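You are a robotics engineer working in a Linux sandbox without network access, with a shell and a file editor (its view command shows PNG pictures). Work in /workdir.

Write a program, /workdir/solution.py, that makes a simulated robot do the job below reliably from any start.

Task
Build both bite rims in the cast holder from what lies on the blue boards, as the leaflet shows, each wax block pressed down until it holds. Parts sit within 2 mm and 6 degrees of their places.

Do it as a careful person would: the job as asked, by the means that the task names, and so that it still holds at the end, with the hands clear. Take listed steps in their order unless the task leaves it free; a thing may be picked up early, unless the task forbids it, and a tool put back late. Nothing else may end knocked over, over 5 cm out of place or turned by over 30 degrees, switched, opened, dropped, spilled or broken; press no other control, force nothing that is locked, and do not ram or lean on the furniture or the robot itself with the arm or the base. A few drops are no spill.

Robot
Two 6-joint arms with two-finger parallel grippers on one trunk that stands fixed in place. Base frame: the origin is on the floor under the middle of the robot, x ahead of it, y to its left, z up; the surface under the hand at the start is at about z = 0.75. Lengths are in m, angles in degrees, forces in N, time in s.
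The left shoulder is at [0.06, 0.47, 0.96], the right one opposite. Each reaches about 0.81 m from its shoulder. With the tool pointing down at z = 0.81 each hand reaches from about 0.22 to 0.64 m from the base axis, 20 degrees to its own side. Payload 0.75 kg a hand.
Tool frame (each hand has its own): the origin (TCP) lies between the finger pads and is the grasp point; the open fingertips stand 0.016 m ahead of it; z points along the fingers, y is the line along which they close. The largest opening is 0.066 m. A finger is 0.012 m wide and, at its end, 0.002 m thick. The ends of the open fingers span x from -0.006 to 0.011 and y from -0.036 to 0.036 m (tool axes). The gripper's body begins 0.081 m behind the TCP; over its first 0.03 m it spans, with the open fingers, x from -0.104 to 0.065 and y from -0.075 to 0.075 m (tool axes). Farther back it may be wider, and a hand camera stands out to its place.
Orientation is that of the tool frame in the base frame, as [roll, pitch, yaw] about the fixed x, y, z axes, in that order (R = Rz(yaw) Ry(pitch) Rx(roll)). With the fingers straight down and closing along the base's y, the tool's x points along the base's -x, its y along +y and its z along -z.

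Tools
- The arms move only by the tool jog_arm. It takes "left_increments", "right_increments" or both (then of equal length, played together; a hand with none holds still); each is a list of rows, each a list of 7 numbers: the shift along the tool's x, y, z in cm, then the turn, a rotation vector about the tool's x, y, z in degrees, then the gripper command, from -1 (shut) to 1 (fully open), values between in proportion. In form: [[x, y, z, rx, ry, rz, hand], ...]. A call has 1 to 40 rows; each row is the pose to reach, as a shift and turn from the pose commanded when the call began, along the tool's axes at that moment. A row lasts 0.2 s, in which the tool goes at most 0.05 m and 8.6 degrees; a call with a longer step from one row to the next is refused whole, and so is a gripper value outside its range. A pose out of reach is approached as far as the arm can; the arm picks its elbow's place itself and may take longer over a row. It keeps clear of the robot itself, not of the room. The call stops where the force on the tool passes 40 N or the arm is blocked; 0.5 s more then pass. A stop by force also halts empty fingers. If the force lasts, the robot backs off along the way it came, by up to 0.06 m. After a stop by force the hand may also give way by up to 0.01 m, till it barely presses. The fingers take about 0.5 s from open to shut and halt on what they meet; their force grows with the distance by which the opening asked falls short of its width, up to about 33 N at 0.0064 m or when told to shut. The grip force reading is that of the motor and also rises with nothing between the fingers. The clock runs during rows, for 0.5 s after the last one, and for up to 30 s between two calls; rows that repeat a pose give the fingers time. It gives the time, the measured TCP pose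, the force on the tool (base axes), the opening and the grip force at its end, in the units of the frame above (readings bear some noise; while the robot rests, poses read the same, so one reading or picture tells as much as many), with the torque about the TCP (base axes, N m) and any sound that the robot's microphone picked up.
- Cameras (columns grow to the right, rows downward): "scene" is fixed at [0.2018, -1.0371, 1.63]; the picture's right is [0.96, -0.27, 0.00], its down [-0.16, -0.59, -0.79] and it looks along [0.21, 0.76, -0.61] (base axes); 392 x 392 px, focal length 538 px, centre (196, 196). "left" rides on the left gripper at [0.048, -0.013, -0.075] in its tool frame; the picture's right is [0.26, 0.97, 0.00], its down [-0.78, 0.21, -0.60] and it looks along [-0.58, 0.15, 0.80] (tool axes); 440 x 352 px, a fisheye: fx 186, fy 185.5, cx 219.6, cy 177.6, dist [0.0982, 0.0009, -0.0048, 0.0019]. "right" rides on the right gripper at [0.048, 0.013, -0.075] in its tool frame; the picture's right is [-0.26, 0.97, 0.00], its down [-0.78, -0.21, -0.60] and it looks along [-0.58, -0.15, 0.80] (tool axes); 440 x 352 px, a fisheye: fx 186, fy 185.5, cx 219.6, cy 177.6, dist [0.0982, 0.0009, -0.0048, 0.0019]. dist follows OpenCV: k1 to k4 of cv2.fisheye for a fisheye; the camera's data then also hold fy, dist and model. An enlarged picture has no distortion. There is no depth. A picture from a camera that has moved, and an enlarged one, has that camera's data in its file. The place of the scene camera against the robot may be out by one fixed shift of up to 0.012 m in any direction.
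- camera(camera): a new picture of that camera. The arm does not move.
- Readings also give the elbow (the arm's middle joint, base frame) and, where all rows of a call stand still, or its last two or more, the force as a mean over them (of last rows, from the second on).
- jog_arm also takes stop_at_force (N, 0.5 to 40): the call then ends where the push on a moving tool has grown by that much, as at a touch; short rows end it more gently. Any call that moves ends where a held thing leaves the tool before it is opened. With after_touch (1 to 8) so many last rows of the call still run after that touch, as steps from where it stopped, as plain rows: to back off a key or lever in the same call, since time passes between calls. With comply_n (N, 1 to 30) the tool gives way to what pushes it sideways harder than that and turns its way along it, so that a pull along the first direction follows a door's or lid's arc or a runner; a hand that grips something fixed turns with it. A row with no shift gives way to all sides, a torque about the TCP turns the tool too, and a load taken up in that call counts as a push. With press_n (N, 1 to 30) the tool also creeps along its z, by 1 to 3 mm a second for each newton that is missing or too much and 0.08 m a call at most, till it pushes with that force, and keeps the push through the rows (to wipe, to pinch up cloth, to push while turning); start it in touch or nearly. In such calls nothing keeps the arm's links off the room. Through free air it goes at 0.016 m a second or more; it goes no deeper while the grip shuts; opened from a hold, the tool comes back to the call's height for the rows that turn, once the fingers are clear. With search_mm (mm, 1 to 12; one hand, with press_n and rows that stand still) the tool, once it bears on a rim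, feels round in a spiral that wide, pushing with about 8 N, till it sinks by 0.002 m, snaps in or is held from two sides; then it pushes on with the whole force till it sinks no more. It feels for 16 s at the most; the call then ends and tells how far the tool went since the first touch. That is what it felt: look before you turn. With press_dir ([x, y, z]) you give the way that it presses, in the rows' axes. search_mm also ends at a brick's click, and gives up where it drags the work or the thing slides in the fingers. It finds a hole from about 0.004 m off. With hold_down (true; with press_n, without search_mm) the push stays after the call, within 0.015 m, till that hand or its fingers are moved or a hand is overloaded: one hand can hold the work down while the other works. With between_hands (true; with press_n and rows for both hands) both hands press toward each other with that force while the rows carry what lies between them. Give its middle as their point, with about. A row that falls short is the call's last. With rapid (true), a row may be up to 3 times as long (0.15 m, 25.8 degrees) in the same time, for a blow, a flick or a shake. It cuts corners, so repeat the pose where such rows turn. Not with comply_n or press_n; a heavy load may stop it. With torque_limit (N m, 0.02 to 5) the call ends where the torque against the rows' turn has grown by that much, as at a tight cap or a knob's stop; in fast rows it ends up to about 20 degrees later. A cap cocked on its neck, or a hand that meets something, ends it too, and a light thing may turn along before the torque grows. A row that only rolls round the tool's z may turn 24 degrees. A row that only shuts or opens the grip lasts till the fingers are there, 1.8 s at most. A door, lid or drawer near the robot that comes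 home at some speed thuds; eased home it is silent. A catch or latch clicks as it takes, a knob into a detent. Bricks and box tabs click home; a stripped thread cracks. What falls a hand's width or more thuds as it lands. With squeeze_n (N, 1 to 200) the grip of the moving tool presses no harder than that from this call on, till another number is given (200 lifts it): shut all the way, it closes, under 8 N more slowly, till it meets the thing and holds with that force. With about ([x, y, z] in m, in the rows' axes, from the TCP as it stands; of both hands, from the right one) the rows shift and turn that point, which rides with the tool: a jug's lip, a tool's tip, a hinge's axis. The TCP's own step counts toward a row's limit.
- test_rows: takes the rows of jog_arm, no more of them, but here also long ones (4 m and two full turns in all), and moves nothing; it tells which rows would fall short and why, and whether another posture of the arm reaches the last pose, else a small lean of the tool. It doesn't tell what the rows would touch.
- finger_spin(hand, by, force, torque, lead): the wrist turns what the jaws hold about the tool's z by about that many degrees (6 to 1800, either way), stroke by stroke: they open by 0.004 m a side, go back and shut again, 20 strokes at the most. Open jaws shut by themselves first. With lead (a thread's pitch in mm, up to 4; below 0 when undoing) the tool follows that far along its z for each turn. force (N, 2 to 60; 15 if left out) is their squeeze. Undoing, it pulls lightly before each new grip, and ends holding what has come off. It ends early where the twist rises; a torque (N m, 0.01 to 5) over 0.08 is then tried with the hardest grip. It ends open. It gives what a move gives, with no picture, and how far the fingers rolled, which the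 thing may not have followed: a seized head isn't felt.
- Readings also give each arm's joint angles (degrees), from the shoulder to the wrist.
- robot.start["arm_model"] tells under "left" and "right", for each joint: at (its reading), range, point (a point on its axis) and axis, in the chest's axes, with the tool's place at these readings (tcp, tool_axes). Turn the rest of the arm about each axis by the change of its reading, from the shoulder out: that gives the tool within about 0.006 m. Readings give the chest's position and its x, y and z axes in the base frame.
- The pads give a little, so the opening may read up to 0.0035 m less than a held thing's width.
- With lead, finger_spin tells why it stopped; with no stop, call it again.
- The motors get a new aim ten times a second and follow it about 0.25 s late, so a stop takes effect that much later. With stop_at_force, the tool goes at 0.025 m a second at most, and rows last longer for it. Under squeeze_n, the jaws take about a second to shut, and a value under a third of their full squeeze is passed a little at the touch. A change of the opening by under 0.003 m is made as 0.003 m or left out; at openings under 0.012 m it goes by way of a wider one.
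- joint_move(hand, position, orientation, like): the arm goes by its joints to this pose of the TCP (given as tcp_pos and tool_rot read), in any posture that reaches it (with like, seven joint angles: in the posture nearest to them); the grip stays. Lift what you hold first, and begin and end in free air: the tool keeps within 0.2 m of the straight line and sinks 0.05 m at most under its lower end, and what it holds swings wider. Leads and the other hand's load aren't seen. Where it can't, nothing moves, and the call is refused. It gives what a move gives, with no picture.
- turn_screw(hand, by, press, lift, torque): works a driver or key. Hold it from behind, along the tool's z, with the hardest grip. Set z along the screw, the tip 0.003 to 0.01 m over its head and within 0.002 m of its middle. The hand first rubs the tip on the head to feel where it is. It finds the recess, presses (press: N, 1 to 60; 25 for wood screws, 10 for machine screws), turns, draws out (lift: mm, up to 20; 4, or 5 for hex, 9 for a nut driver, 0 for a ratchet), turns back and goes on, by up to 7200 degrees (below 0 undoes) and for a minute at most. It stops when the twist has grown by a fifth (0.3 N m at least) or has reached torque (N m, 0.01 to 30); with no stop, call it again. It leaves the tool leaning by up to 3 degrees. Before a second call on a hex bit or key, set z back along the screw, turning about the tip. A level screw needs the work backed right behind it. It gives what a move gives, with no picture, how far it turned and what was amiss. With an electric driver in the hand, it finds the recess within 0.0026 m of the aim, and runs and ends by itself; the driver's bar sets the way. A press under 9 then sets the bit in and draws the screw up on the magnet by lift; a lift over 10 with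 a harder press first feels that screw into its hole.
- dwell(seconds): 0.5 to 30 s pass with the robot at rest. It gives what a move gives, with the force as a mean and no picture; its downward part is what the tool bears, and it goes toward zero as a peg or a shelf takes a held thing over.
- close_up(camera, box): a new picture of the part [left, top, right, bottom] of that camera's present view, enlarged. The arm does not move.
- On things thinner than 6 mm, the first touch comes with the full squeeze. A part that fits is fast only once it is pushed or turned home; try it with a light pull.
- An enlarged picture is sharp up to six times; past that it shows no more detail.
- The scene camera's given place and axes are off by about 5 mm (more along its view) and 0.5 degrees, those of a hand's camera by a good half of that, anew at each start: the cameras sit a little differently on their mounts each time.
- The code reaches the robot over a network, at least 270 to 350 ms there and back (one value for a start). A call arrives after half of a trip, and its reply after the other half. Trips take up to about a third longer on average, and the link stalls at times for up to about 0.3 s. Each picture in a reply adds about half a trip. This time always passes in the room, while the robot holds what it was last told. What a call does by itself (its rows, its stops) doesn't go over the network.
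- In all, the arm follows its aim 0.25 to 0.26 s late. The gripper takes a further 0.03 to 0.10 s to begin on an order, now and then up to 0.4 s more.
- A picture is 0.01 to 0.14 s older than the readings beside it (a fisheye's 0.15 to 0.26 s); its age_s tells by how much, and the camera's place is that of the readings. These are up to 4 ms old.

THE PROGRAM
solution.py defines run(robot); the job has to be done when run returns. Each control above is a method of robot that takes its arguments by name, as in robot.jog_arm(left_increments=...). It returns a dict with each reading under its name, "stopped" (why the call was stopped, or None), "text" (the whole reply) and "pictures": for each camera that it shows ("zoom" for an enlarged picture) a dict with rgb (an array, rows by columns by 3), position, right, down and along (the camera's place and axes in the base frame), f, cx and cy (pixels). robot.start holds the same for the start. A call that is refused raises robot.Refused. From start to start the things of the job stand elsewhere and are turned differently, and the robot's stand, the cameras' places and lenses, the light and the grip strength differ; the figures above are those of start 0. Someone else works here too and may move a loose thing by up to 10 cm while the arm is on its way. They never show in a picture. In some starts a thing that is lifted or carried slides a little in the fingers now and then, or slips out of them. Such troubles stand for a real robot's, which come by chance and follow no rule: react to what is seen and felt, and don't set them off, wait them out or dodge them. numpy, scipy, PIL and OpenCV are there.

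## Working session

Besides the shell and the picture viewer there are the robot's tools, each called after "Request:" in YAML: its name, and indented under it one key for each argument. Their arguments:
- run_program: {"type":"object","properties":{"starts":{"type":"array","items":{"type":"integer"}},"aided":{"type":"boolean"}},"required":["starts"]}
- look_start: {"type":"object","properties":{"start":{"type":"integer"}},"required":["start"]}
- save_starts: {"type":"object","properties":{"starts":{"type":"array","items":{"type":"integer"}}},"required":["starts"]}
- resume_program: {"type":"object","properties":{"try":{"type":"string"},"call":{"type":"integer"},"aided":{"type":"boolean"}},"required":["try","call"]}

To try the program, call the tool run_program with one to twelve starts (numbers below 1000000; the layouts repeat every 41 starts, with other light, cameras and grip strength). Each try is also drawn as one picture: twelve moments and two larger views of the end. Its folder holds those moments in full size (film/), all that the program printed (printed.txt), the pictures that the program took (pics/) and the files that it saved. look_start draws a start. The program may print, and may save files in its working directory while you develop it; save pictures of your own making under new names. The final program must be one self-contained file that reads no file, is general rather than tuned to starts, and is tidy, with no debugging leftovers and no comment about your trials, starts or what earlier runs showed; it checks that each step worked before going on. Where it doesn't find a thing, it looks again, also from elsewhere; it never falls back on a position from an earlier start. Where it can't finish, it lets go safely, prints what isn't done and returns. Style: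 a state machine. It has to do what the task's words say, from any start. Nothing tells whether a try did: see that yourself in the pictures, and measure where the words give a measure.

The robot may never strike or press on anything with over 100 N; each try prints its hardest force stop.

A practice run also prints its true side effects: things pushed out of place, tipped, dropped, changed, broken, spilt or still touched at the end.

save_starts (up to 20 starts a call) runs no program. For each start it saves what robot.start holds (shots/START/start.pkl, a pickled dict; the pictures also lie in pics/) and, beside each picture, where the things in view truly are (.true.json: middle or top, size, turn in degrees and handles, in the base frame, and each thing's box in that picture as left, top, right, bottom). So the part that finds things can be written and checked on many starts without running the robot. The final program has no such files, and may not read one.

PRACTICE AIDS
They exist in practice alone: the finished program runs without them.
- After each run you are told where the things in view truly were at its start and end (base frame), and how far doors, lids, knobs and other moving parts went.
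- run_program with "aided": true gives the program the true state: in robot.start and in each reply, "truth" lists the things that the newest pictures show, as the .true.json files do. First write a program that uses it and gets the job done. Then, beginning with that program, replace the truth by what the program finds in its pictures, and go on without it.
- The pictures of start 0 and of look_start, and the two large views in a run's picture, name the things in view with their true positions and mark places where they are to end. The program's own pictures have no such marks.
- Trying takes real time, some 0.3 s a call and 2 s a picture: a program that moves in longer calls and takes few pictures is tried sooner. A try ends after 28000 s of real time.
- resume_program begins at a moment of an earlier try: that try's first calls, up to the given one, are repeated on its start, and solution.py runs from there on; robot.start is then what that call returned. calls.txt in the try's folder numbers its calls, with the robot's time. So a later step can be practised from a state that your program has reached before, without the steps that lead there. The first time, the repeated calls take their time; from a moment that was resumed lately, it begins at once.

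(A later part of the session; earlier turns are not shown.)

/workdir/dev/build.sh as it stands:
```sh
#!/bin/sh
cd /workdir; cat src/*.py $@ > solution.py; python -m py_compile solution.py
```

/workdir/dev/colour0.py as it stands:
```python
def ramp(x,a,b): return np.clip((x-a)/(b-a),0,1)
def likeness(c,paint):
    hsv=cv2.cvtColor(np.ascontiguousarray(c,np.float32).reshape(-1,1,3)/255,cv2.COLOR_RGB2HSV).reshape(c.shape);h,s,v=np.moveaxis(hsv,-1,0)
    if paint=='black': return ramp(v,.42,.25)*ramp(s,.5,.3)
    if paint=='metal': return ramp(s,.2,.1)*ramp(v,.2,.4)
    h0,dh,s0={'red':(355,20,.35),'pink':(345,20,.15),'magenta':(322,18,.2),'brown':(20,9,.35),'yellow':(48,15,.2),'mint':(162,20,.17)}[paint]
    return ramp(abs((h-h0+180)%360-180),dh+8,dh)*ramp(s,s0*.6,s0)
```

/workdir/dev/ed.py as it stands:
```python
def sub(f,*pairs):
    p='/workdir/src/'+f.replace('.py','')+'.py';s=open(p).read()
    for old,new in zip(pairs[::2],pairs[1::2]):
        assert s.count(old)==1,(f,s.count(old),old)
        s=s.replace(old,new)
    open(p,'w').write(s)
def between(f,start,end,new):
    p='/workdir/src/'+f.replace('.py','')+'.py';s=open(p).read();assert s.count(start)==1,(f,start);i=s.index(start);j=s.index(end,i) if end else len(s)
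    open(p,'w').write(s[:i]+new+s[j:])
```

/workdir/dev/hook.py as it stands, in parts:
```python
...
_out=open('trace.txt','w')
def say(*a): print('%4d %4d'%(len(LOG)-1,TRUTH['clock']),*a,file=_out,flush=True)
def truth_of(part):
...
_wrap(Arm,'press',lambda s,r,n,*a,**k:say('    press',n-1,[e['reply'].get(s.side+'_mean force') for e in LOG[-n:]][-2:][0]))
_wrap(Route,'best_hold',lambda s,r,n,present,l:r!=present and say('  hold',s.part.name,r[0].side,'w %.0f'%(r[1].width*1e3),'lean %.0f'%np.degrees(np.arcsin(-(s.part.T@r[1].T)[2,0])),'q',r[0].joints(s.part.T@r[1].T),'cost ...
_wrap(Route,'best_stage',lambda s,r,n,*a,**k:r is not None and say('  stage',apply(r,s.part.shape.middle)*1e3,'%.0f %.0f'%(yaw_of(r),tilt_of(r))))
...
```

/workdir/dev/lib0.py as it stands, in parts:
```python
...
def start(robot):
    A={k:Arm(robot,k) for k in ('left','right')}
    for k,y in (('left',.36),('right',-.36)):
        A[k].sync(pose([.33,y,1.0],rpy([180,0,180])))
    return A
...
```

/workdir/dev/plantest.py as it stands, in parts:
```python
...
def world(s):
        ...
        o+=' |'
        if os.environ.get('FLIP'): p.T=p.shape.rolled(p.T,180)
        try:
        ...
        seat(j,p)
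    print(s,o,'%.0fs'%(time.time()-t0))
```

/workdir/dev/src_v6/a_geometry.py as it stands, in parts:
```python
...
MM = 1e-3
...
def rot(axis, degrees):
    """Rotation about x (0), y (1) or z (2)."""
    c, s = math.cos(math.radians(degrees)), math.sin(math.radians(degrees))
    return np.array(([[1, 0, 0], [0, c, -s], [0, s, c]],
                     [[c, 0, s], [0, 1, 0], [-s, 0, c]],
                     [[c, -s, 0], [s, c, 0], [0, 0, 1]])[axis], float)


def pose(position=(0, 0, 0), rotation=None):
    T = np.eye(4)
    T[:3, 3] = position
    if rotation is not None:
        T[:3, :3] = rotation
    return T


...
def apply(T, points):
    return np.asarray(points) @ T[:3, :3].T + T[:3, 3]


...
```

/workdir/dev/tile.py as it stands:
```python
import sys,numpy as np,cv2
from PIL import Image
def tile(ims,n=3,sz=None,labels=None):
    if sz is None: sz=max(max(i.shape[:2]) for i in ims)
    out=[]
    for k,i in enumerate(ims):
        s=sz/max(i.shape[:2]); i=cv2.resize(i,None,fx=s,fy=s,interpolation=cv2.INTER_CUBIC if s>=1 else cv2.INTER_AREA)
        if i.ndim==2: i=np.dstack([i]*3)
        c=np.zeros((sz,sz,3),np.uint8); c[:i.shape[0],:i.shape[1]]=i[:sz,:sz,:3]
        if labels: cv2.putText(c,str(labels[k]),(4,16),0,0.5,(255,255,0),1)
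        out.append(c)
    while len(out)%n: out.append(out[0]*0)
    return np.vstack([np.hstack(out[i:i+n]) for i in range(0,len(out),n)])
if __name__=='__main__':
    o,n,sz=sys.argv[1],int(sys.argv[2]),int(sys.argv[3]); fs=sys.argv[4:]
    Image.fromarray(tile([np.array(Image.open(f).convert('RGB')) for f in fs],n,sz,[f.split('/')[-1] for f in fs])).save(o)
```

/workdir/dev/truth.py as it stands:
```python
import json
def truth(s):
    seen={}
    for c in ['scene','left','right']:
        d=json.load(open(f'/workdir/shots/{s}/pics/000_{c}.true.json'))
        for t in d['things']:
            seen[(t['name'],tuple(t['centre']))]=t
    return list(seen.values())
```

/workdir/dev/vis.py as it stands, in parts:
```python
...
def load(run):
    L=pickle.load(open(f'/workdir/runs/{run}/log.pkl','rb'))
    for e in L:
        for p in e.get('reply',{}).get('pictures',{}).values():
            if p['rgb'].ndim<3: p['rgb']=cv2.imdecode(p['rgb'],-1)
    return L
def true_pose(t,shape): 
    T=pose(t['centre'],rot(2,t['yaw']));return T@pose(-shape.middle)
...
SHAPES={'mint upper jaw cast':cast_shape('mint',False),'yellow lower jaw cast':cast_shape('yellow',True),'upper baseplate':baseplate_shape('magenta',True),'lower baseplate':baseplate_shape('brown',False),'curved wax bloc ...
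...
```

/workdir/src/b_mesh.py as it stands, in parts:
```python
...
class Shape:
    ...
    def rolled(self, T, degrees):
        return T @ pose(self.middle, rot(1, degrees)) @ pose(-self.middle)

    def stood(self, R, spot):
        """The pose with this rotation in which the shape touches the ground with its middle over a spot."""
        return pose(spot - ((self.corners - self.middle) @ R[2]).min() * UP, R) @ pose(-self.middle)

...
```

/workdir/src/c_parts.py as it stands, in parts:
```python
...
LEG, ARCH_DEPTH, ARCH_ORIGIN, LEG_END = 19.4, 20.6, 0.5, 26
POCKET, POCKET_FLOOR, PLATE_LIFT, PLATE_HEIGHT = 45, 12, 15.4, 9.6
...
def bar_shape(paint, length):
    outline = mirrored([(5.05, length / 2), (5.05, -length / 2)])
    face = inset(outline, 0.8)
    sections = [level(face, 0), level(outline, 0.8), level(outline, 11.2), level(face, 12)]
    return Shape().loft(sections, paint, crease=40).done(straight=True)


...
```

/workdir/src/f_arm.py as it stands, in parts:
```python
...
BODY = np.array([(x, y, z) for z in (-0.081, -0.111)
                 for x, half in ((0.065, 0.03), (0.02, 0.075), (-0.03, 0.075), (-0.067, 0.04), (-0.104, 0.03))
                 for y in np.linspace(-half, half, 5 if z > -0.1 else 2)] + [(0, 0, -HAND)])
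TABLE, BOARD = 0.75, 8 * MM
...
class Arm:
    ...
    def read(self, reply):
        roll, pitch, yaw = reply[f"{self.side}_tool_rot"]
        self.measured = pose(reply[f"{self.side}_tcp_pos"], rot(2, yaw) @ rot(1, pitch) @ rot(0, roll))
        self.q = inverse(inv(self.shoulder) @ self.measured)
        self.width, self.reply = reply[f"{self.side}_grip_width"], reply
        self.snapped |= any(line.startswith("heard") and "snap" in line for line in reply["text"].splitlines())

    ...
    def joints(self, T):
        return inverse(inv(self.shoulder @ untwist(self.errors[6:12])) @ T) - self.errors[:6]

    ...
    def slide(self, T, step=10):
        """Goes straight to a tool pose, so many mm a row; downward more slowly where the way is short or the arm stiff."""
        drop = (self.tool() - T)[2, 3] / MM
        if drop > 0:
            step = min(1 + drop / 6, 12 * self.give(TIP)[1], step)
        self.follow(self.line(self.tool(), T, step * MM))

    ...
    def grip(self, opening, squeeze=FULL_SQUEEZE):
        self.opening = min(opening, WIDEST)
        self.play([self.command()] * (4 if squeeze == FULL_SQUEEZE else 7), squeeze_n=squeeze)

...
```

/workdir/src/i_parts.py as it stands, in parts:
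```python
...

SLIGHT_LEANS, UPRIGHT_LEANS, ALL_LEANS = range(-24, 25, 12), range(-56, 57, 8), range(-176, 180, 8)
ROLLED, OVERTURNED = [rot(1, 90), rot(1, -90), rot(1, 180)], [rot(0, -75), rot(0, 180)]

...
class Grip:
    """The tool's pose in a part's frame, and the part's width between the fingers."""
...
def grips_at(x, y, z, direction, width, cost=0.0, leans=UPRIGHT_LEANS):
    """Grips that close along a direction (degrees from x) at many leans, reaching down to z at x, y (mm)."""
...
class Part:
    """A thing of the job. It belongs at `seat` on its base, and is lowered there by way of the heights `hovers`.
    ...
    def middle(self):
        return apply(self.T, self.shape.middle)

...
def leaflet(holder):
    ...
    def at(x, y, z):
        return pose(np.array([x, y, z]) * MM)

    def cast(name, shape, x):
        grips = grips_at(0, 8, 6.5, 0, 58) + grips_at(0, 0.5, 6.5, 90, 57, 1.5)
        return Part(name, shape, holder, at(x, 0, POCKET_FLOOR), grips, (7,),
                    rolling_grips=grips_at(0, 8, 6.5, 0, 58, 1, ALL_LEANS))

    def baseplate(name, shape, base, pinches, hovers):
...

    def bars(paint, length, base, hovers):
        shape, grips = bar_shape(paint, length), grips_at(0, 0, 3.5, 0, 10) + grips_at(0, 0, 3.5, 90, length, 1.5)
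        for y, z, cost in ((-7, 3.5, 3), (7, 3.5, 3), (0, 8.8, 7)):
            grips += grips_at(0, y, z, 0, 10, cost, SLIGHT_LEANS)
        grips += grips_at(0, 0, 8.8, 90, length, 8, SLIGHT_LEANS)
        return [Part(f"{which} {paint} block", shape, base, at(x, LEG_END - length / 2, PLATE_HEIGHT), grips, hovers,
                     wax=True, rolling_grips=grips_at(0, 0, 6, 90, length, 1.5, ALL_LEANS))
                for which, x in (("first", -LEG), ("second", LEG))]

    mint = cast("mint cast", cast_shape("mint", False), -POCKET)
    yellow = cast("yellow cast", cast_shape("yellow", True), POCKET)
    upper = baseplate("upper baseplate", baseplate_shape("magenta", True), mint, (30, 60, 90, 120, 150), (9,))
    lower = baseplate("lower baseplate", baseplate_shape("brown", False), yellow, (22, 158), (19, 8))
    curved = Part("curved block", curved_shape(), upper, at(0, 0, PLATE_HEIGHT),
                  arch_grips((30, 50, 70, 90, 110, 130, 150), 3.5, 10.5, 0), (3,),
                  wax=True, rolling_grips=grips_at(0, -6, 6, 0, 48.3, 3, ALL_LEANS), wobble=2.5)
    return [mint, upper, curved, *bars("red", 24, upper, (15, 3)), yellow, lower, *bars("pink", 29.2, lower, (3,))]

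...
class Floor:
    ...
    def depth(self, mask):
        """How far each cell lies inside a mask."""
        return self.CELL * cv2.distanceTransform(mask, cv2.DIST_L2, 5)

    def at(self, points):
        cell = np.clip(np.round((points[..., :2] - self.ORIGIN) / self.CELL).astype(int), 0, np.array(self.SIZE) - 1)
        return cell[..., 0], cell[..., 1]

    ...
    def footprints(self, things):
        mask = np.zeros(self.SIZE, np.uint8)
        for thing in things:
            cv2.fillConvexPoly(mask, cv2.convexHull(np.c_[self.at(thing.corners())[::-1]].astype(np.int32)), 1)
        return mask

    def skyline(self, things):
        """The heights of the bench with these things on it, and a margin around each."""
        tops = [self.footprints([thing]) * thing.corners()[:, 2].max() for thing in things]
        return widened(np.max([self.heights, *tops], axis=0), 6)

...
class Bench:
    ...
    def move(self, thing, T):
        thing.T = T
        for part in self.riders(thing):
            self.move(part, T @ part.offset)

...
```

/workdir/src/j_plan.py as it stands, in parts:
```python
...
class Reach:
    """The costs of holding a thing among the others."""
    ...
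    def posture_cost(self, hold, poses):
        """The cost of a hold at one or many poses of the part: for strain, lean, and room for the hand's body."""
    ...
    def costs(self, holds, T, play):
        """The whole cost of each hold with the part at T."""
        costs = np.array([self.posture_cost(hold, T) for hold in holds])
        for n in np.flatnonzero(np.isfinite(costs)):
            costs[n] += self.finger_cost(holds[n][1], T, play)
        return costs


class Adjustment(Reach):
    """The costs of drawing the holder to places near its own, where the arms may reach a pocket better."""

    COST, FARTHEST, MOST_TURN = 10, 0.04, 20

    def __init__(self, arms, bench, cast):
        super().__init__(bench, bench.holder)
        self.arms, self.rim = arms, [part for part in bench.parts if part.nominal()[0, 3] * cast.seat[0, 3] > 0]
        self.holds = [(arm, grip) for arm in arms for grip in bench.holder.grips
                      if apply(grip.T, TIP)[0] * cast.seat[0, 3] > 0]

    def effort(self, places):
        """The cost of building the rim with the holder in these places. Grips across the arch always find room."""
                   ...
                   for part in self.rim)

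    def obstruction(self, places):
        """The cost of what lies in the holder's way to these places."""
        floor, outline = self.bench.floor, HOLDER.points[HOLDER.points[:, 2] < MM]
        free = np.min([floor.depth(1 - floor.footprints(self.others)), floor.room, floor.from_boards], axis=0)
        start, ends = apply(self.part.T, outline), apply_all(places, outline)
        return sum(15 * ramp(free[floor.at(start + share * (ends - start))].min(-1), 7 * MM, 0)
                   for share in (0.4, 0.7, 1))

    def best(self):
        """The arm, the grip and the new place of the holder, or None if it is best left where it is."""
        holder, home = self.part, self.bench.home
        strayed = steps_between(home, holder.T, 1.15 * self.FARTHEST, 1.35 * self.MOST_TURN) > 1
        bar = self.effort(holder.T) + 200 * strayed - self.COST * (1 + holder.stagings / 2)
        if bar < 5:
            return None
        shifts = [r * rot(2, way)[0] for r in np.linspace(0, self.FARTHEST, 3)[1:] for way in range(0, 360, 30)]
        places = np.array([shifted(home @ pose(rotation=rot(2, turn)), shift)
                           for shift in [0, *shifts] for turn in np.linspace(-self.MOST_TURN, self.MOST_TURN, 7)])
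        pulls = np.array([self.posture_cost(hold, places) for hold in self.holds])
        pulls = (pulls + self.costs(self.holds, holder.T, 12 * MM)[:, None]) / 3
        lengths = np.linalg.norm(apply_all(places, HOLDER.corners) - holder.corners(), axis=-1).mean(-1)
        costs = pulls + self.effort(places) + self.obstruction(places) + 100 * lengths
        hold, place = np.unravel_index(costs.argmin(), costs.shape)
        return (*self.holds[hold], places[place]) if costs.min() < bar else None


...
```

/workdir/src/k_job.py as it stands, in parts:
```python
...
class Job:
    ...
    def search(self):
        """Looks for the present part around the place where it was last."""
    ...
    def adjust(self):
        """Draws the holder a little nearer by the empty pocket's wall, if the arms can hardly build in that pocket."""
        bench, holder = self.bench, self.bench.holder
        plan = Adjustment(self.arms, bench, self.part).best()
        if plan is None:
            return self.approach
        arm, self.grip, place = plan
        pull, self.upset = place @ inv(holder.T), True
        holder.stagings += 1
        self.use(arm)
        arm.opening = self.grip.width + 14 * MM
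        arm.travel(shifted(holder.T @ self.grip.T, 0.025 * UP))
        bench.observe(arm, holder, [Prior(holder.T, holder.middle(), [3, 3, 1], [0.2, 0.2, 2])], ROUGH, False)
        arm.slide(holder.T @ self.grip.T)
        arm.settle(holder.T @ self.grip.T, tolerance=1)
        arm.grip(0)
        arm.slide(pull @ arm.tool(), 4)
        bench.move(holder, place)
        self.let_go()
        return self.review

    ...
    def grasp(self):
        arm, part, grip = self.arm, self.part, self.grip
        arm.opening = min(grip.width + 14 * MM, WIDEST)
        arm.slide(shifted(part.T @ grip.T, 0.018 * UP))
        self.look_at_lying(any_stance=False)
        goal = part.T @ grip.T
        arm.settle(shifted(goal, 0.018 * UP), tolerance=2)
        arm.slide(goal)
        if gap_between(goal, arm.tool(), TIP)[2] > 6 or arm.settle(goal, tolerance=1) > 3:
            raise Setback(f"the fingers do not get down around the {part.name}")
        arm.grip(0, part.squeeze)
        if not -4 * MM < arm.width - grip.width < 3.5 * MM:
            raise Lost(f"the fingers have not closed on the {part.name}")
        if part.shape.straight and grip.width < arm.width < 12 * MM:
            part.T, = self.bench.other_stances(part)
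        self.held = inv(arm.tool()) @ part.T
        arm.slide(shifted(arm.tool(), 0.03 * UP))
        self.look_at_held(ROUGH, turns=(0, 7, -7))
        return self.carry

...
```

View /workdir/view/a.png

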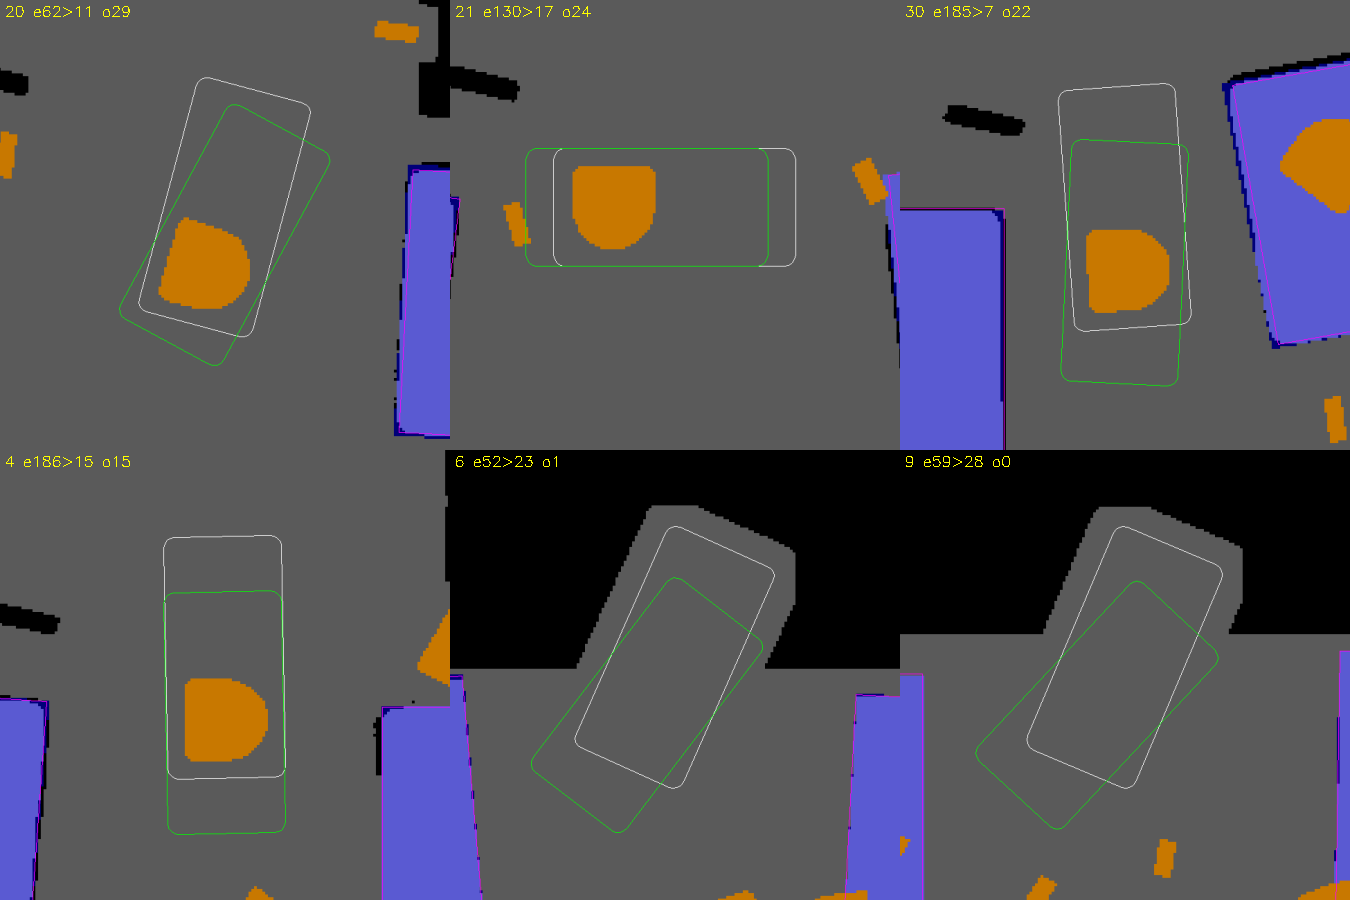

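```bash
cd /workdir/dev; python - <<'E'
from ed import *
sub('j_plan','''        free = np.min([floor.depth(1 - floor.footprints(self.others)), floor.room, floor.from_boards], axis=0)
''','''        loose = floor.footprints(part for part in self.others if part.offset is None)
        free = np.min([floor.depth(1 - loose), floor.room, floor.from_boards], axis=0)
''','10, 0.04, 20','10, 0.04, 18','1.35 * self.MOST_TURN','1.5 * self.MOST_TURN')
p='plantest.py';s=open(p).read()
s=s.replace("""        if os.environ.get('FLIP')""","""        if p.base is j.bench.holder:
            b=j.bench
            if b.home is None: b.home=b.holder.T.copy()
            A=Adjustment(j.arms,b,p);r=A.best()
            if r: o+=' ADJ(%.0f>%.0f o%.0f)'%(A.effort(b.holder.T),A.effort(r[2]),A.obstruction(r[2]));b.move(b.holder,r[2]);b.holder.stagings+=1
        if os.environ.get('FLIP')""").replace("'%.0fs'%(time.time()-t0))","flush=True)")
open(p,'w').write(s)
E
export OMP_NUM_THREADS=1; (python plantest.py $(seq 0 15) > /tmp/a.txt 2>&1 &) ; python plantest.py $(seq 16 30); sleep 20; cat /tmp/a.txt
```

```text
16  | l58:-8 e61 c0 | l55:0 e54 c1 | l10:0 e58 c0 | l10:-8 e66 c0 | l10:-16 e57 c1 | r58:-16 e64 c0 | r55:16 e61 c2 | r10:-16 e56 c1 | r10:-16 e67 c0
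17  | l57:-16 e54 c3 | l55:-16 e51 c2 | l10:-16 e61 c0 | l10:-24 e50 c3 | l10:-16 e56 c1 | r58:-16 e60 c0 | r55:-16 e60 c0 | r10:-32(12) e73 c2 | l10:-8 e73 c0
18  | l58:16 e60 c2 | l55:16 e60 c2 | l10:-24 e67 c3 | l10:16 e58 c2 | l10:16 e56 c2 | r58:-8 e74 c0 | r55:-8 e74 c0 | r10:-8 e67 c0 | r10:-8 e80 c0
19  | r58:32 e54 c6 | l55:-16 r55:32 e54 c5 | l10:-16 l10:-32 e58 c5 | l24:0 r10:32 e52 c6 | l10:0 r10:32 e49 c7 | r58:-40 e59 c17 | r55:-8 r55:-32 e47 c9 | r10:40(6) e58 c7 | r10:40(4) e53 c7
20  | l57:-24 e57 c4 | l55:-8 r55:-32 e62 c2 | l10:-24 e50 c3 | l10:24 e51 c4 | l10:-8 r10:-32 e54 c3 | ADJ(62>6 o0) r58:-24 e54 c3 | r55:-32 e65 c2 | l10:-16 r10:-32 e67 c2 | X
21  | l58:-24 e52 c2 | l55:-16 l55:-24 e52 c2 | l10:-24 e61 c1 | l10:-24 e55 c2 | l10:-32 e54 c4 | ADJ(130>6 o0) r58:-8 l58:-32 e61 c2 | r55:-16 l55:-32 e61 c2 | l10:-32 e64 c2 | X
22  | l57:-8 l58:-24 e61 c2 | l55:-24 e61 c2 | l10:16 e53 c4 | l10:-24 e62 c3 | l10:-24 e54 c3 | r58:-32 e41 c7 | r55:-8 l55:-32 e50 c4 | r29:30(31)>90 r29:50(8) e72 c10 | r10:-24 e47 c4
23  | l58:-16 e69 c1 | l15:-8(12) l55:-16 e69 c1 | l10:-8 e50 c6 | l10:8 e61 c1 | l10:-16 e67 c1 | l58:-8 l58:-24 e58 c1 | r55:0 l55:-24 e58 c1 | l10:-16 e53 c1 | r29:-2(37)>90 l29:58(15) e46 c8
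24  | l57:-24 e62 c4 | l55:-16 r55:16 e61 c2 | l10:-24 e66 c2 | l10:-8 r10:16 e60 c2 | r10:8 e52 c2 | r58:8(5) e56 c2 | r55:8 e56 c1 | l10:-8 e58 c0 | r10:12 e62 c6
25  | l58:-8 e70 c0 | l55:0 e62 c0 | l10:-8 e67 c0 | l10:-8 e77 c0 | l10:0 e58 c0 | ADJ(39>1 o0) r58:0 l58:-16 e61 c0 | r55:0 l55:-16 e61 c0 | l10:-8 e59 c0 | l29:-24 e64 c4
26  | l58:-24(7) e83 c1 | l55:-8 e72 c0 | l10:-8 e80 c0 | l10:-8 e76 c0 | l10:-8 e64 c0 | r58:-8 e60 c0 | r55:-8 e60 c0 | l10:-16 e52 c2 | r29:2(12)>90 r29:50(8) e90 c6
27  | ADJ(248>15 o0) l58:-32 e51 c3 | l55:-16 l55:-32 e51 c3 | l10:-32 e56 c3 | l10:-40(4) e53 c12 | l10:-32 e54 c3 | r58:-32(4) l58:-32 e72 c2 | r55:-8 l55:-24 e62 c2 | l10:-24 e57 c2 | r29:-32 e58 c5
28  | ADJ(73>3 o0) l58:-8 e59 c0 | l55:-8 e58 c0 | l10:0 e56 c1 | l10:-16 e70 c0 | l10:16 e53 c3 | r58:-24 l58:-16 l57:-24 e53 c5 | l55:-8 r55:48(6) e45 c13 | r10:-8 l29:-24 e59 c4 | r10:-8 l29:-32 e54 c6
29  | l58:-8 e70 c0 | l55:-8 e69 c0 | l10:0 e46 c3 | l10:-8 e76 c0 | l10:-8 e65 c0 | r58:-32 e51 c4 | r55:32 e48 c7 | r10:-32 e56 c3 | r10:-8 l10:-32 e51 c3
30  | l58:-32 e58 c2 | r55:-16 e57 c1 | l10:-8(10) r10:-8 e58 c0 | l10:-24 e57 c1 | r10:-16 e46 c3 | ADJ(185>4 o0) r57:-24 e46 c6 | r55:-8 r55:-24 e58 c1 | r10:-24 e62 c1 | r10:-32(9) e61 c3
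0  | l58:-8 l58:-32 e47 c5 | l55:-32 e47 c4 | r10:24 e73 c3 | l10:-8 r10:-16 e74 c0 | r10:-16 e82 c0 | r58:-8 e61 c0 | r55:-8 e61 c0 | r29:-24(10) e82 c4 | r10:-8 e65 c0
1  | ADJ(35>16 o0) l58:-8 r58:-24 e52 c6 | l55:-8 r55:-32 e64 c4 | l10:-8 l10:-40 e54 c5 | l10:0 r10:-24 e51 c6 | r10:24 e54 c3 | r58:24 e59 c4 | r55:-8 r55:24 e59 c3 | r10:24 e59 c3 | l10:-16 e51 c2
2  | l58:-8 e97 c0 | l55:-8 e97 c0 | l10:-8 e87 c0 | l10:0 e98 c0 | l10:-8 e91 c0 | l58:-8 e61 c0 | l55:-24 e50 c3 | r29:14(10)>90 l29:50(8) e111 c8 | r10:-32 e55 c3
3  | l58:0 l58:-40 e50 c6 | l55:0 l55:-40 e50 c5 | r10:-32 e63 c3 | l10:-8 l10:-32 e47 c5 | r10:40(4) e50 c9 | r58:16 e55 c3 | r55:-16 e56 c1 | r10:-24 e57 c1 | r10:-16 e61 c0
4  | l58:-16 r58:-16 e60 c0 | l55:-8 r55:-16 e59 c0 | l10:-8 r10:-8 e61 c0 | l10:-8 r10:-16 e64 c0 | r10:-16 e49 c2 | ADJ(186>3 o0) r58:-8 r58:-24 e63 c2 | r55:-8 r55:-24 e63 c2 | r10:-16 e57 c1 | r29:-32 e54 c6
5  | l58:-8 l58:-40 e51 c6 | l55:-8 l55:-40 e51 c5 | l10:-8 l10:-40 e57 c6 | l10:-40(7) e46 c6 | r10:24 l10:-32 e51 c3 | r58:16 l58:-24 e58 c1 | r55:-8 l55:-24 e58 c1 | r10:-8 l10:-24 e54 c2 | r29:8 l10:-24 e64 c1
6  | ADJ(52>24 o0) l57:32(4) e50 c21 | l55:-8 r55:24 e50 c4 | l10:-32 e50 c4 | l10:-8 r10:24 e50 c4 | l10:-8 r10:24 e55 c3 | r58:24 e56 c4 | r55:24 e56 c3 | r10:24 e57 c3 | r10:24 e57 c3
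7  | l58:-8 e94 c0 | l55:-8(22) e94 c0 | l10:-24 e76 c3 | l10:0 e100 c0 | l24:-24(11) l10:-8 e88 c0 | l58:-8 e64 c0 | r55:-8 l55:-8 e64 c0 | r10:0 l10:-8 e72 c0 | l10:-8 e55 c1
8  | l58:-16 e61 c0 | l55:-16 e60 c0 | l10:0 e56 c1 | l10:-8 e60 c0 | l10:-16 e50 c2 | r57:-32(12) r58:-24 e61 c1 | r55:-8 r55:-24 e61 c1 | r10:24 e51 c4 | r10:-16 e54 c1
9  | ADJ(59>29 o0) l58:-8 l57:16 e49 c6 | l55:-24 r55:32 e49 c6 | l10:-24 e59 c3 | r10:32 e52 c6 | l10:-12 r10:32 e52 c6 | l58:16 e63 c2 | r55:-8 l55:-8 e65 c0 | l10:-8 e56 c0 | r10:-8 l10:-8 e73 c0
10  | l58:-24 e55 c2 | l55:-24 e55 c2 | r10:-24 e53 c3 | l10:-16 e53 c1 | l10:-32 e52 c4 | r57:32(13) e67 c7 | r55:-16 e58 c1 | r10:-24 e60 c1 | r29:-34(6) r10:-16 e62 c0
11  | l58:-8 e57 c0 | l55:-8 e57 c0 | l10:0 e56 c1 | l10:-8 e60 c0 | l10:32 e72 c5 | r58:-16 l58:-32 e51 c3 | l55:-32 e51 c3 | r10:-8 l10:-24 e49 c3 | r10:-32 e48 c4
12  | l58:-8 e44 c4 | l55:-16 e55 c1 | l10:-16 e64 c0 | l10:-16 e60 c0 | l10:-24 e55 c2 | r57:-24 e45 c7 | r55:-32 e54 c3 | r10:-32 e44 c6 | r10:-24 e51 c2
13  | l58:-8 e94 c0 | l55:-8 e94 c0 | l10:0 e95 c1 | l10:-8 e88 c0 | l10:-8 e97 c0 | r58:-8 l58:-8 e102 c0 | r55:-8 l55:-8 e113 c0 | l10:-16 e92 c0 | r10:8 l10:-8 e116 c0
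14  | ADJ(62>22 o1) l58:-8 l57:-32 e60 c8 | l55:-8 r55:40(5) e60 c7 | l10:-32 e56 c3 | l10:-8 r10:-32 e51 c6 | r10:-32 e57 c6 | r58:-8 l58:-16 e52 c1 | r55:24 e43 c7 | r10:32 e58 c5 | r10:24 e47 c5
15  | l58:-8 l58:-24 e54 c2 | r55:-8 l55:-24 e54 c2 | l10:-16 e47 c3 | l10:-24 e58 c2 | l10:-32 e54 c3 | r58:0 r58:-40 e47 c6 | r55:8 r55:-40 e47 c6 | r10:12 l10:-40 e43 c8 | r10:-32 e46 c5
```

```bash
cd /workdir/dev; cat > why.py <<'E'
from plantest import *
s,k=int(sys.argv[1]),int(sys.argv[2]);j=world(s);b=j.bench;b.home=b.holder.T.copy();p=b.parts[k]
if len(sys.argv)>3: p.T=true_pose(dict(centre=eval(sys.argv[3]),yaw=float(sys.argv[4])),p.shape)
print(p.name,p.middle())
def report():
    R=Reach(b,p)
    for a in j.arms:
        for g in p.grips:
            T=p.T@g.T;q=a.joints(T)
            if q[2]>20:
                body=apply(T,BODY);room=(body[:,2]-R.skyline[b.floor.at(body)]).min()
                print(a.side,'w%.0f'%(g.width*1e3),'lean',round(np.degrees(np.arcsin(g.T[2,0]))),'q',q.round(),'room %.0f'%(room*1e3),'cost %.1f'%R.costs([(a,g)],p.T,12*MM)[0])
report()
E
export OMP_NUM_THREADS=1; python why.py 20 8
```

```text
second pink block [ 0.66 -0.13  0.76]
right w10 lean -48 q [ 18.  79.  21.  48.  62. -78.] room 26 cost inf
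right w10 lean -56 q [ 16.  77.  30.  60.  59. -90.] room 11 cost inf
right w10 lean 56 q [16. 77. 31. 61. 59. 88.] room -27 cost inf
right w10 lean 48 q [ 18.  78.  24.  49.  61. 100.] room -8 cost inf
right w29 lean 56 q [ 41.  67.  52. -70.  44. -82.] room -35 cost inf
right w29 lean 48 q [ 40.  67.  47. -54.  45. -98.] room -16 cost inf
right w29 lean 40 q [  38.   69.   38.  -39.   51. -112.] room 4 cost inf
right w29 lean -40 q [ 38.  70.  35. -38.  52.  66.] room 33 cost inf
right w29 lean -48 q [ 40.  68.  45. -53.  45.  81.] room 18 cost inf
right w29 lean -56 q [ 41.  67.  51. -69.  44.  96.] room 3 cost inf
```

```bash
cd /workdir/dev; python - <<'E'
import pickle,numpy as np,glob
s=pickle.load(open('/workdir/shots/20/start.pkl','rb'))
m=s['arm_model']['right'];print(m['range'],m['at'])
E
cat > qhist.py <<'E'
from vis import *
Q=[]
for r in sorted(glob.glob('/workdir/runs/02[01]_*')):
    import re
    for l in open(r+'/trace.txt'):
        m=re.search(r'hold (.*?) (left|right) w (\d+) lean (-?\d+) q \[(.*?)\]',l)
        if m:
            q=np.array(m[5].split(),float)
            if q[1]>60: print(r[-7:],l.strip()[:150])
E
python qhist.py
```

```text
[[-175.0, 175.0], [-104.0, 70.0], [0.0, 0.0], [2.0, 178.0], [-175.0, 175.0], [-105.0, 126.0], [-175.0, 175.0]] [53.26, 22.55, 0.0, 67.29, 0.04, 91.04, 53.01]
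start43 272  561   hold lower baseplate left w 55 lean -24 q [ -53.4   61.9   45.4  -26.3   66.1 -105.4] cost 3.6+2.8
start46 441 1084   hold first pink block right w 10 lean 0 q [ 25.9  62.0  43.1  -1.7  73.4 108.5] cost 3.0+10.1
start57 340  726   hold first pink block right w 10 lean 17 q [ 73.2  60.9  48.3 -19.6  79.9  80.0] cost 2.6+2.7
start60 388  889   hold first pink block right w 10 lean -32 q [ 37.9  63.6  46.7 -36.6  70.4 -84.5] cost 3.3+9.0
start82 193  426   hold curved block left w 10 lean -32 q [-47.1  61.9  49.6  14.2  38.5 151.1] cost 4.2+2.5
start21 97  216   hold mint cast left w 58 lean 18 q [  -1.2   62.3   46.5   -6.4  105.0 -132.3] cost 3.4+5.8
start21 129  290   hold upper baseplate left w 55 lean -17 q [-40.2  60.4  48.2 -17.9  71.4 -86.0] cost 1.8+10.4
start22 286  657   hold lower baseplate right w 55 lean -14 q [ 38.8  63.6  40.7 -14.5  81.9 -91.5] cost 3.8+11.9
start28 386  783   hold upper baseplate left w 55 lean -24 q [-45.0  62.7  40.2  23.3  75.2  83.1] cost 5.0+4.2
start28 394  799   hold upper baseplate left w 16 lean -24 q [ -21.5   61.2   53.0  -45.2   51.8 -148.5] cost 14.7+26.5
start28 448  949   hold second red block left w 24 lean 25 q [-37.1  63.1  43.9  20.3  54.9 -59.5] cost 6.2+46.3
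```

```bash
cd /workdir/dev; python - <<'E'
from ed import *
between('i_parts','    def bars(paint','    mint = cast(','''    def bars(paint, length, base, hovers):
        shape, across = bar_shape(paint, length), grips_at(0, 0, 3.5, 0, 10)
        for skew in (30, -30):
            across += grips_at(0, 0, 3.5, skew, 10, 14, STEEP_LEANS)
        grips = across + grips_at(0, 0, 3.5, 90, length, 1.5) + grips_at(0, 0, 8.8, 90, length, 8, SLIGHT_LEANS)
        for y, z, cost in ((-7, 3.5, 3), (7, 3.5, 3), (0, 8.8, 7)):
            grips += grips_at(0, y, z, 0, 10, cost, SLIGHT_LEANS)
        rolling = grips_at(0, 0, 6, 90, length, 1.5, ALL_LEANS) + [
            Grip(shape.rolled(np.eye(4), roll) @ grip.T, 12 * MM, grip.cost + 3) for roll in (90, -90) for grip in across]
        return [Part(f"{which} {paint} block", shape, base, at(x, LEG_END - length / 2, PLATE_HEIGHT), grips, hovers,
                     wax=True, rolling_grips=rolling) for which, x in (("first", -LEG), ("second", LEG))]

''')
sub('i_parts','''SLIGHT_LEANS, UPRIGHT_LEANS, ALL_LEANS = range(-24, 25, 12), range(-56, 57, 8), range(-176, 180, 8)
''','''SLIGHT_LEANS, STEEP_LEANS = range(-24, 25, 12), (-52, -44, -36, 36, 44, 52)
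UPRIGHT_LEANS, ALL_LEANS = range(-56, 57, 8), range(-176, 180, 8)
''')
sub('k_job','if part.shape.straight and grip.width < arm.width < 12 * MM:','if part.shape.straight and arm.width < 12 * MM and (arm.width > 10 * MM) != (grip.width > 11 * MM):')
E
export OMP_NUM_THREADS=1; python why.py 20 8; (python plantest.py 20 22 23 > /tmp/a.txt 2>&1 &) ; python plantest.py 21 26 2;  SIDE=-90 python plantest.py 21; cat /tmp/a.txt
```

```text
second pink block [ 0.66 -0.13  0.76]
right w10 lean -48 q [ 18.  79.  21.  48.  62. -78.] room 26 cost inf
right w10 lean -56 q [ 16.  77.  30.  60.  59. -90.] room 11 cost inf
right w10 lean 56 q [16. 77. 31. 61. 59. 88.] room -27 cost inf
right w10 lean 48 q [ 18.  78.  24.  49.  61. 100.] room -8 cost inf
right w10 lean -36 q [ 25.  64.  47.  23.  38. -39.] room 41 cost 27.4
right w10 lean -44 q [ 24.  60.  58.  42.  27. -58.] room 26 cost 27.4
right w10 lean -52 q [ 23.  59.  65.  73.  22. -89.] room 11 cost 32.8
right w10 lean 52 q [23. 59. 67. 76. 21. 88.] room -25 cost inf
right w10 lean 44 q [ 24.  60.  60.  44.  26. 120.] room -6 cost inf
right w10 lean 36 q [ 25.  63.  50.  25.  36. 139.] room 14 cost 26.1
right w29 lean 56 q [ 41.  67.  52. -70.  44. -82.] room -35 cost inf
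right w29 lean 48 q [ 40.  67.  47. -54.  45. -98.] room -16 cost inf
right w29 lean 40 q [  38.   69.   38.  -39.   51. -112.] room 4 cost inf
right w29 lean -40 q [ 38.  70.  35. -38.  52.  66.] room 33 cost inf
right w29 lean -48 q [ 40.  68.  45. -53.  45.  81.] room 18 cost inf
right w29 lean -56 q [ 41.  67.  51. -69.  44.  96.] room 3 cost inf
21  | l58:-24 e52 c2 | l55:-16 l55:-24 e52 c2 | l10:-24 e61 c1 | l10:-24 e55 c2 | l10:-32 e54 c4 | ADJ(130>6 o0) r58:-8 l58:-32 e61 c2 | r55:-16 l55:-32 e61 c2 | l10:-32 e64 c2 | r12:-32(44)>90 r29:50(8) e58 c6
26  | l58:-24(7) e83 c1 | l55:-8 e72 c0 | l10:-8 e80 c0 | l10:-8 e76 c0 | l10:-8 e64 c0 | r58:-8 e60 c0 | r55:-8 e60 c0 | l10:-16 e52 c2 | r29:2(12)>90 r29:50(8) e90 c6
2  | l58:-8 e97 c0 | l55:-8 e97 c0 | l10:-8 e87 c0 | l10:0 e98 c0 | l10:-8 e91 c0 | l58:-8 e61 c0 | l55:-24 e50 c3 | r29:14(10)>90 l29:50(8) e111 c8 | r10:-32 e55 c3
21  | l58:-24 e52 c2 | l55:-16 l55:-24 e52 c2 | l10:-24 e61 c1 | l10:-24 e55 c2 | l10:-32 e54 c4 | ADJ(130>6 o0) r58:-8 l58:-32 e61 c2 | r55:-16 l55:-32 e61 c2 | l10:-32 e64 c2 | r12:-32(44)>90 r29:50(8) e58 c6
20  | l57:-24 e57 c4 | l55:-8 r55:-32 e62 c2 | l10:-24 e50 c3 | l10:24 e51 c4 | l10:-8 r10:-32 e54 c3 | ADJ(62>6 o0) r58:-24 e54 c3 | r55:-32 e65 c2 | l10:-16 r10:-32 e67 c2 | r10:-36(26) r10:-40(4) e69 c4
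22  | l57:-8 l58:-24 e61 c2 | l55:-24 e61 c2 | l10:16 e53 c4 | l10:-24 e62 c3 | l10:-24 e54 c3 | r58:-32 e41 c7 | r55:-8 l55:-32 e50 c4 | r29:30(31)>90 r29:50(8) e72 c10 | r10:-24 e47 c4
23  | l58:-16 e69 c1 | l15:-8(12) l55:-16 e69 c1 | l10:-8 e50 c6 | l10:8 e61 c1 | l10:-16 e67 c1 | l58:-8 l58:-24 e58 c1 | r55:0 l55:-24 e58 c1 | l10:-16 e53 c1 | r12:8(10)>90 l29:58(15) e46 c8
```

```bash
cd /workdir/dev; cat > farpick.py <<'E'
from plantest import *
j=world(16);b=j.bench
for p in b.parts: p.T=None
b.holder.T=pose([.4,0,.75]);b.floor.heights[:]=TABLE;b.floor.from_clutter[:]=1
# distances from the shoulder of parts in the layouts
import collections
D=collections.defaultdict(list)
for s in range(31):
    for t in truth(s):
        if t['name'] in SHAPES: c=t['centre'];D[t['name']].append(round(1e3*math.hypot(c[0]-.06,.47-abs(c[1]))))
for k,v in D.items(): print(k,sorted(v)[-6:])
for k in(0,1,2,3,6,7):
    p=b.parts[k];o=p.name.ljust(18)
    for d in(.62,.64,.66,.68,.70,.72):
        c=np.array([.06+d*math.cos(.6),.47-d*math.sin(.6),.75]);P=np.array([p.shape.stood(rot(2,y),c) for y in range(0,360,5)]);p.T=P[0];R=Reach(b,p)
        C=np.min([R.posture_cost((j.arms[0],g),P) for g in p.grips],0);o+=' %d: %3d%% max%3.0f'%(d*1e3,100*np.isfinite(C).mean(),C[np.isfinite(C)].max(initial=0))
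    print(o)
E
export OMP_NUM_THREADS=1; python farpick.py
```

```text
mint upper jaw cast [476, 484, 487, 490, 504, 573]
upper baseplate [511, 514, 516, 529, 585, 612]
yellow lower jaw cast [562, 585, 650, 653, 669, 677]
lower baseplate [531, 531, 534, 547, 566, 567]
curved wax block [542, 576, 579, 585, 653, 657]
straight red wax block [565, 567, 580, 586, 588, 638]
straight pink wax block [600, 600, 631, 636, 679, 689]
mint cast          620: 100% max 12 640: 100% max  6 660: 100% max 20 680:  90% max 19 700:  70% max 11 720:  37% max 12
upper baseplate    620: 100% max 15 640: 100% max 15 660: 100% max 16 680: 100% max 17 700: 100% max 20 720:  98% max 27
curved block       620: 100% max  5 640: 100% max  6 660: 100% max  7 680: 100% max  7 700: 100% max 10 720:  72% max 16
first red block    620: 100% max  5 640: 100% max  6 660: 100% max 18 680: 100% max 18 700: 100% max 21 720:  66% max 40
lower baseplate    620:  97% max 59 640:  87% max 59 660:  77% max 58 680:  68% max 37 700:  58% max 27 720:  45% max 28
first pink block   620: 100% max  5 640: 100% max  6 660: 100% max 18 680: 100% max 18 700: 100% max 21 720:  66% max 40
```

```bash
cd /workdir/dev; python - <<'E'
from ed import *
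sub('i_parts','''        grips = grips_at(0, 8, 6.5, 0, 58) + grips_at(0, 0.5, 6.5, 90, 57, 1.5)
''','''        grips = grips_at(0, 8, 6.5, 0, 58) + grips_at(0, 0.5, 6.5, 90, 57, 1.5)
        for skew in (12, -12):
            grips += grips_at(0, 12, 6.5, skew, 58, 25, STEEP_LEANS)
''')
sub('j_plan','''        bar = self.effort(holder.T) + 200 * strayed - self.COST * (1 + holder.stagings / 2)
''','''        tries = np.array([holder.mishaps[hold] for hold in self.holds])
        bar = self.effort(holder.T) + 200 * strayed - self.COST * 2 ** tries.sum()
''','''self.costs(self.holds, holder.T, 12 * MM)[:, None]) / 3
''','''(self.costs(self.holds, holder.T, 12 * MM) + 6 * tries)[:, None]) / 3
''')
sub('k_job','holder.stagings += 1','holder.mishaps[arm, self.grip] += 1')
sub('f_arm','"""Goes straight to a tool pose, so many mm a row; downward more slowly where the way is short or the arm stiff."""','"""Goes straight to a tool pose, so many mm a row; downward more slowly on a short way or with a stiff arm."""')
E
cd ..; sh dev/build.sh dev/hook.py; python dev/lint.py | grep -v "unused local"
```

```text
unused globals {'run'}
unused methods/attrs set()
long lines [1104] lines 1948
```

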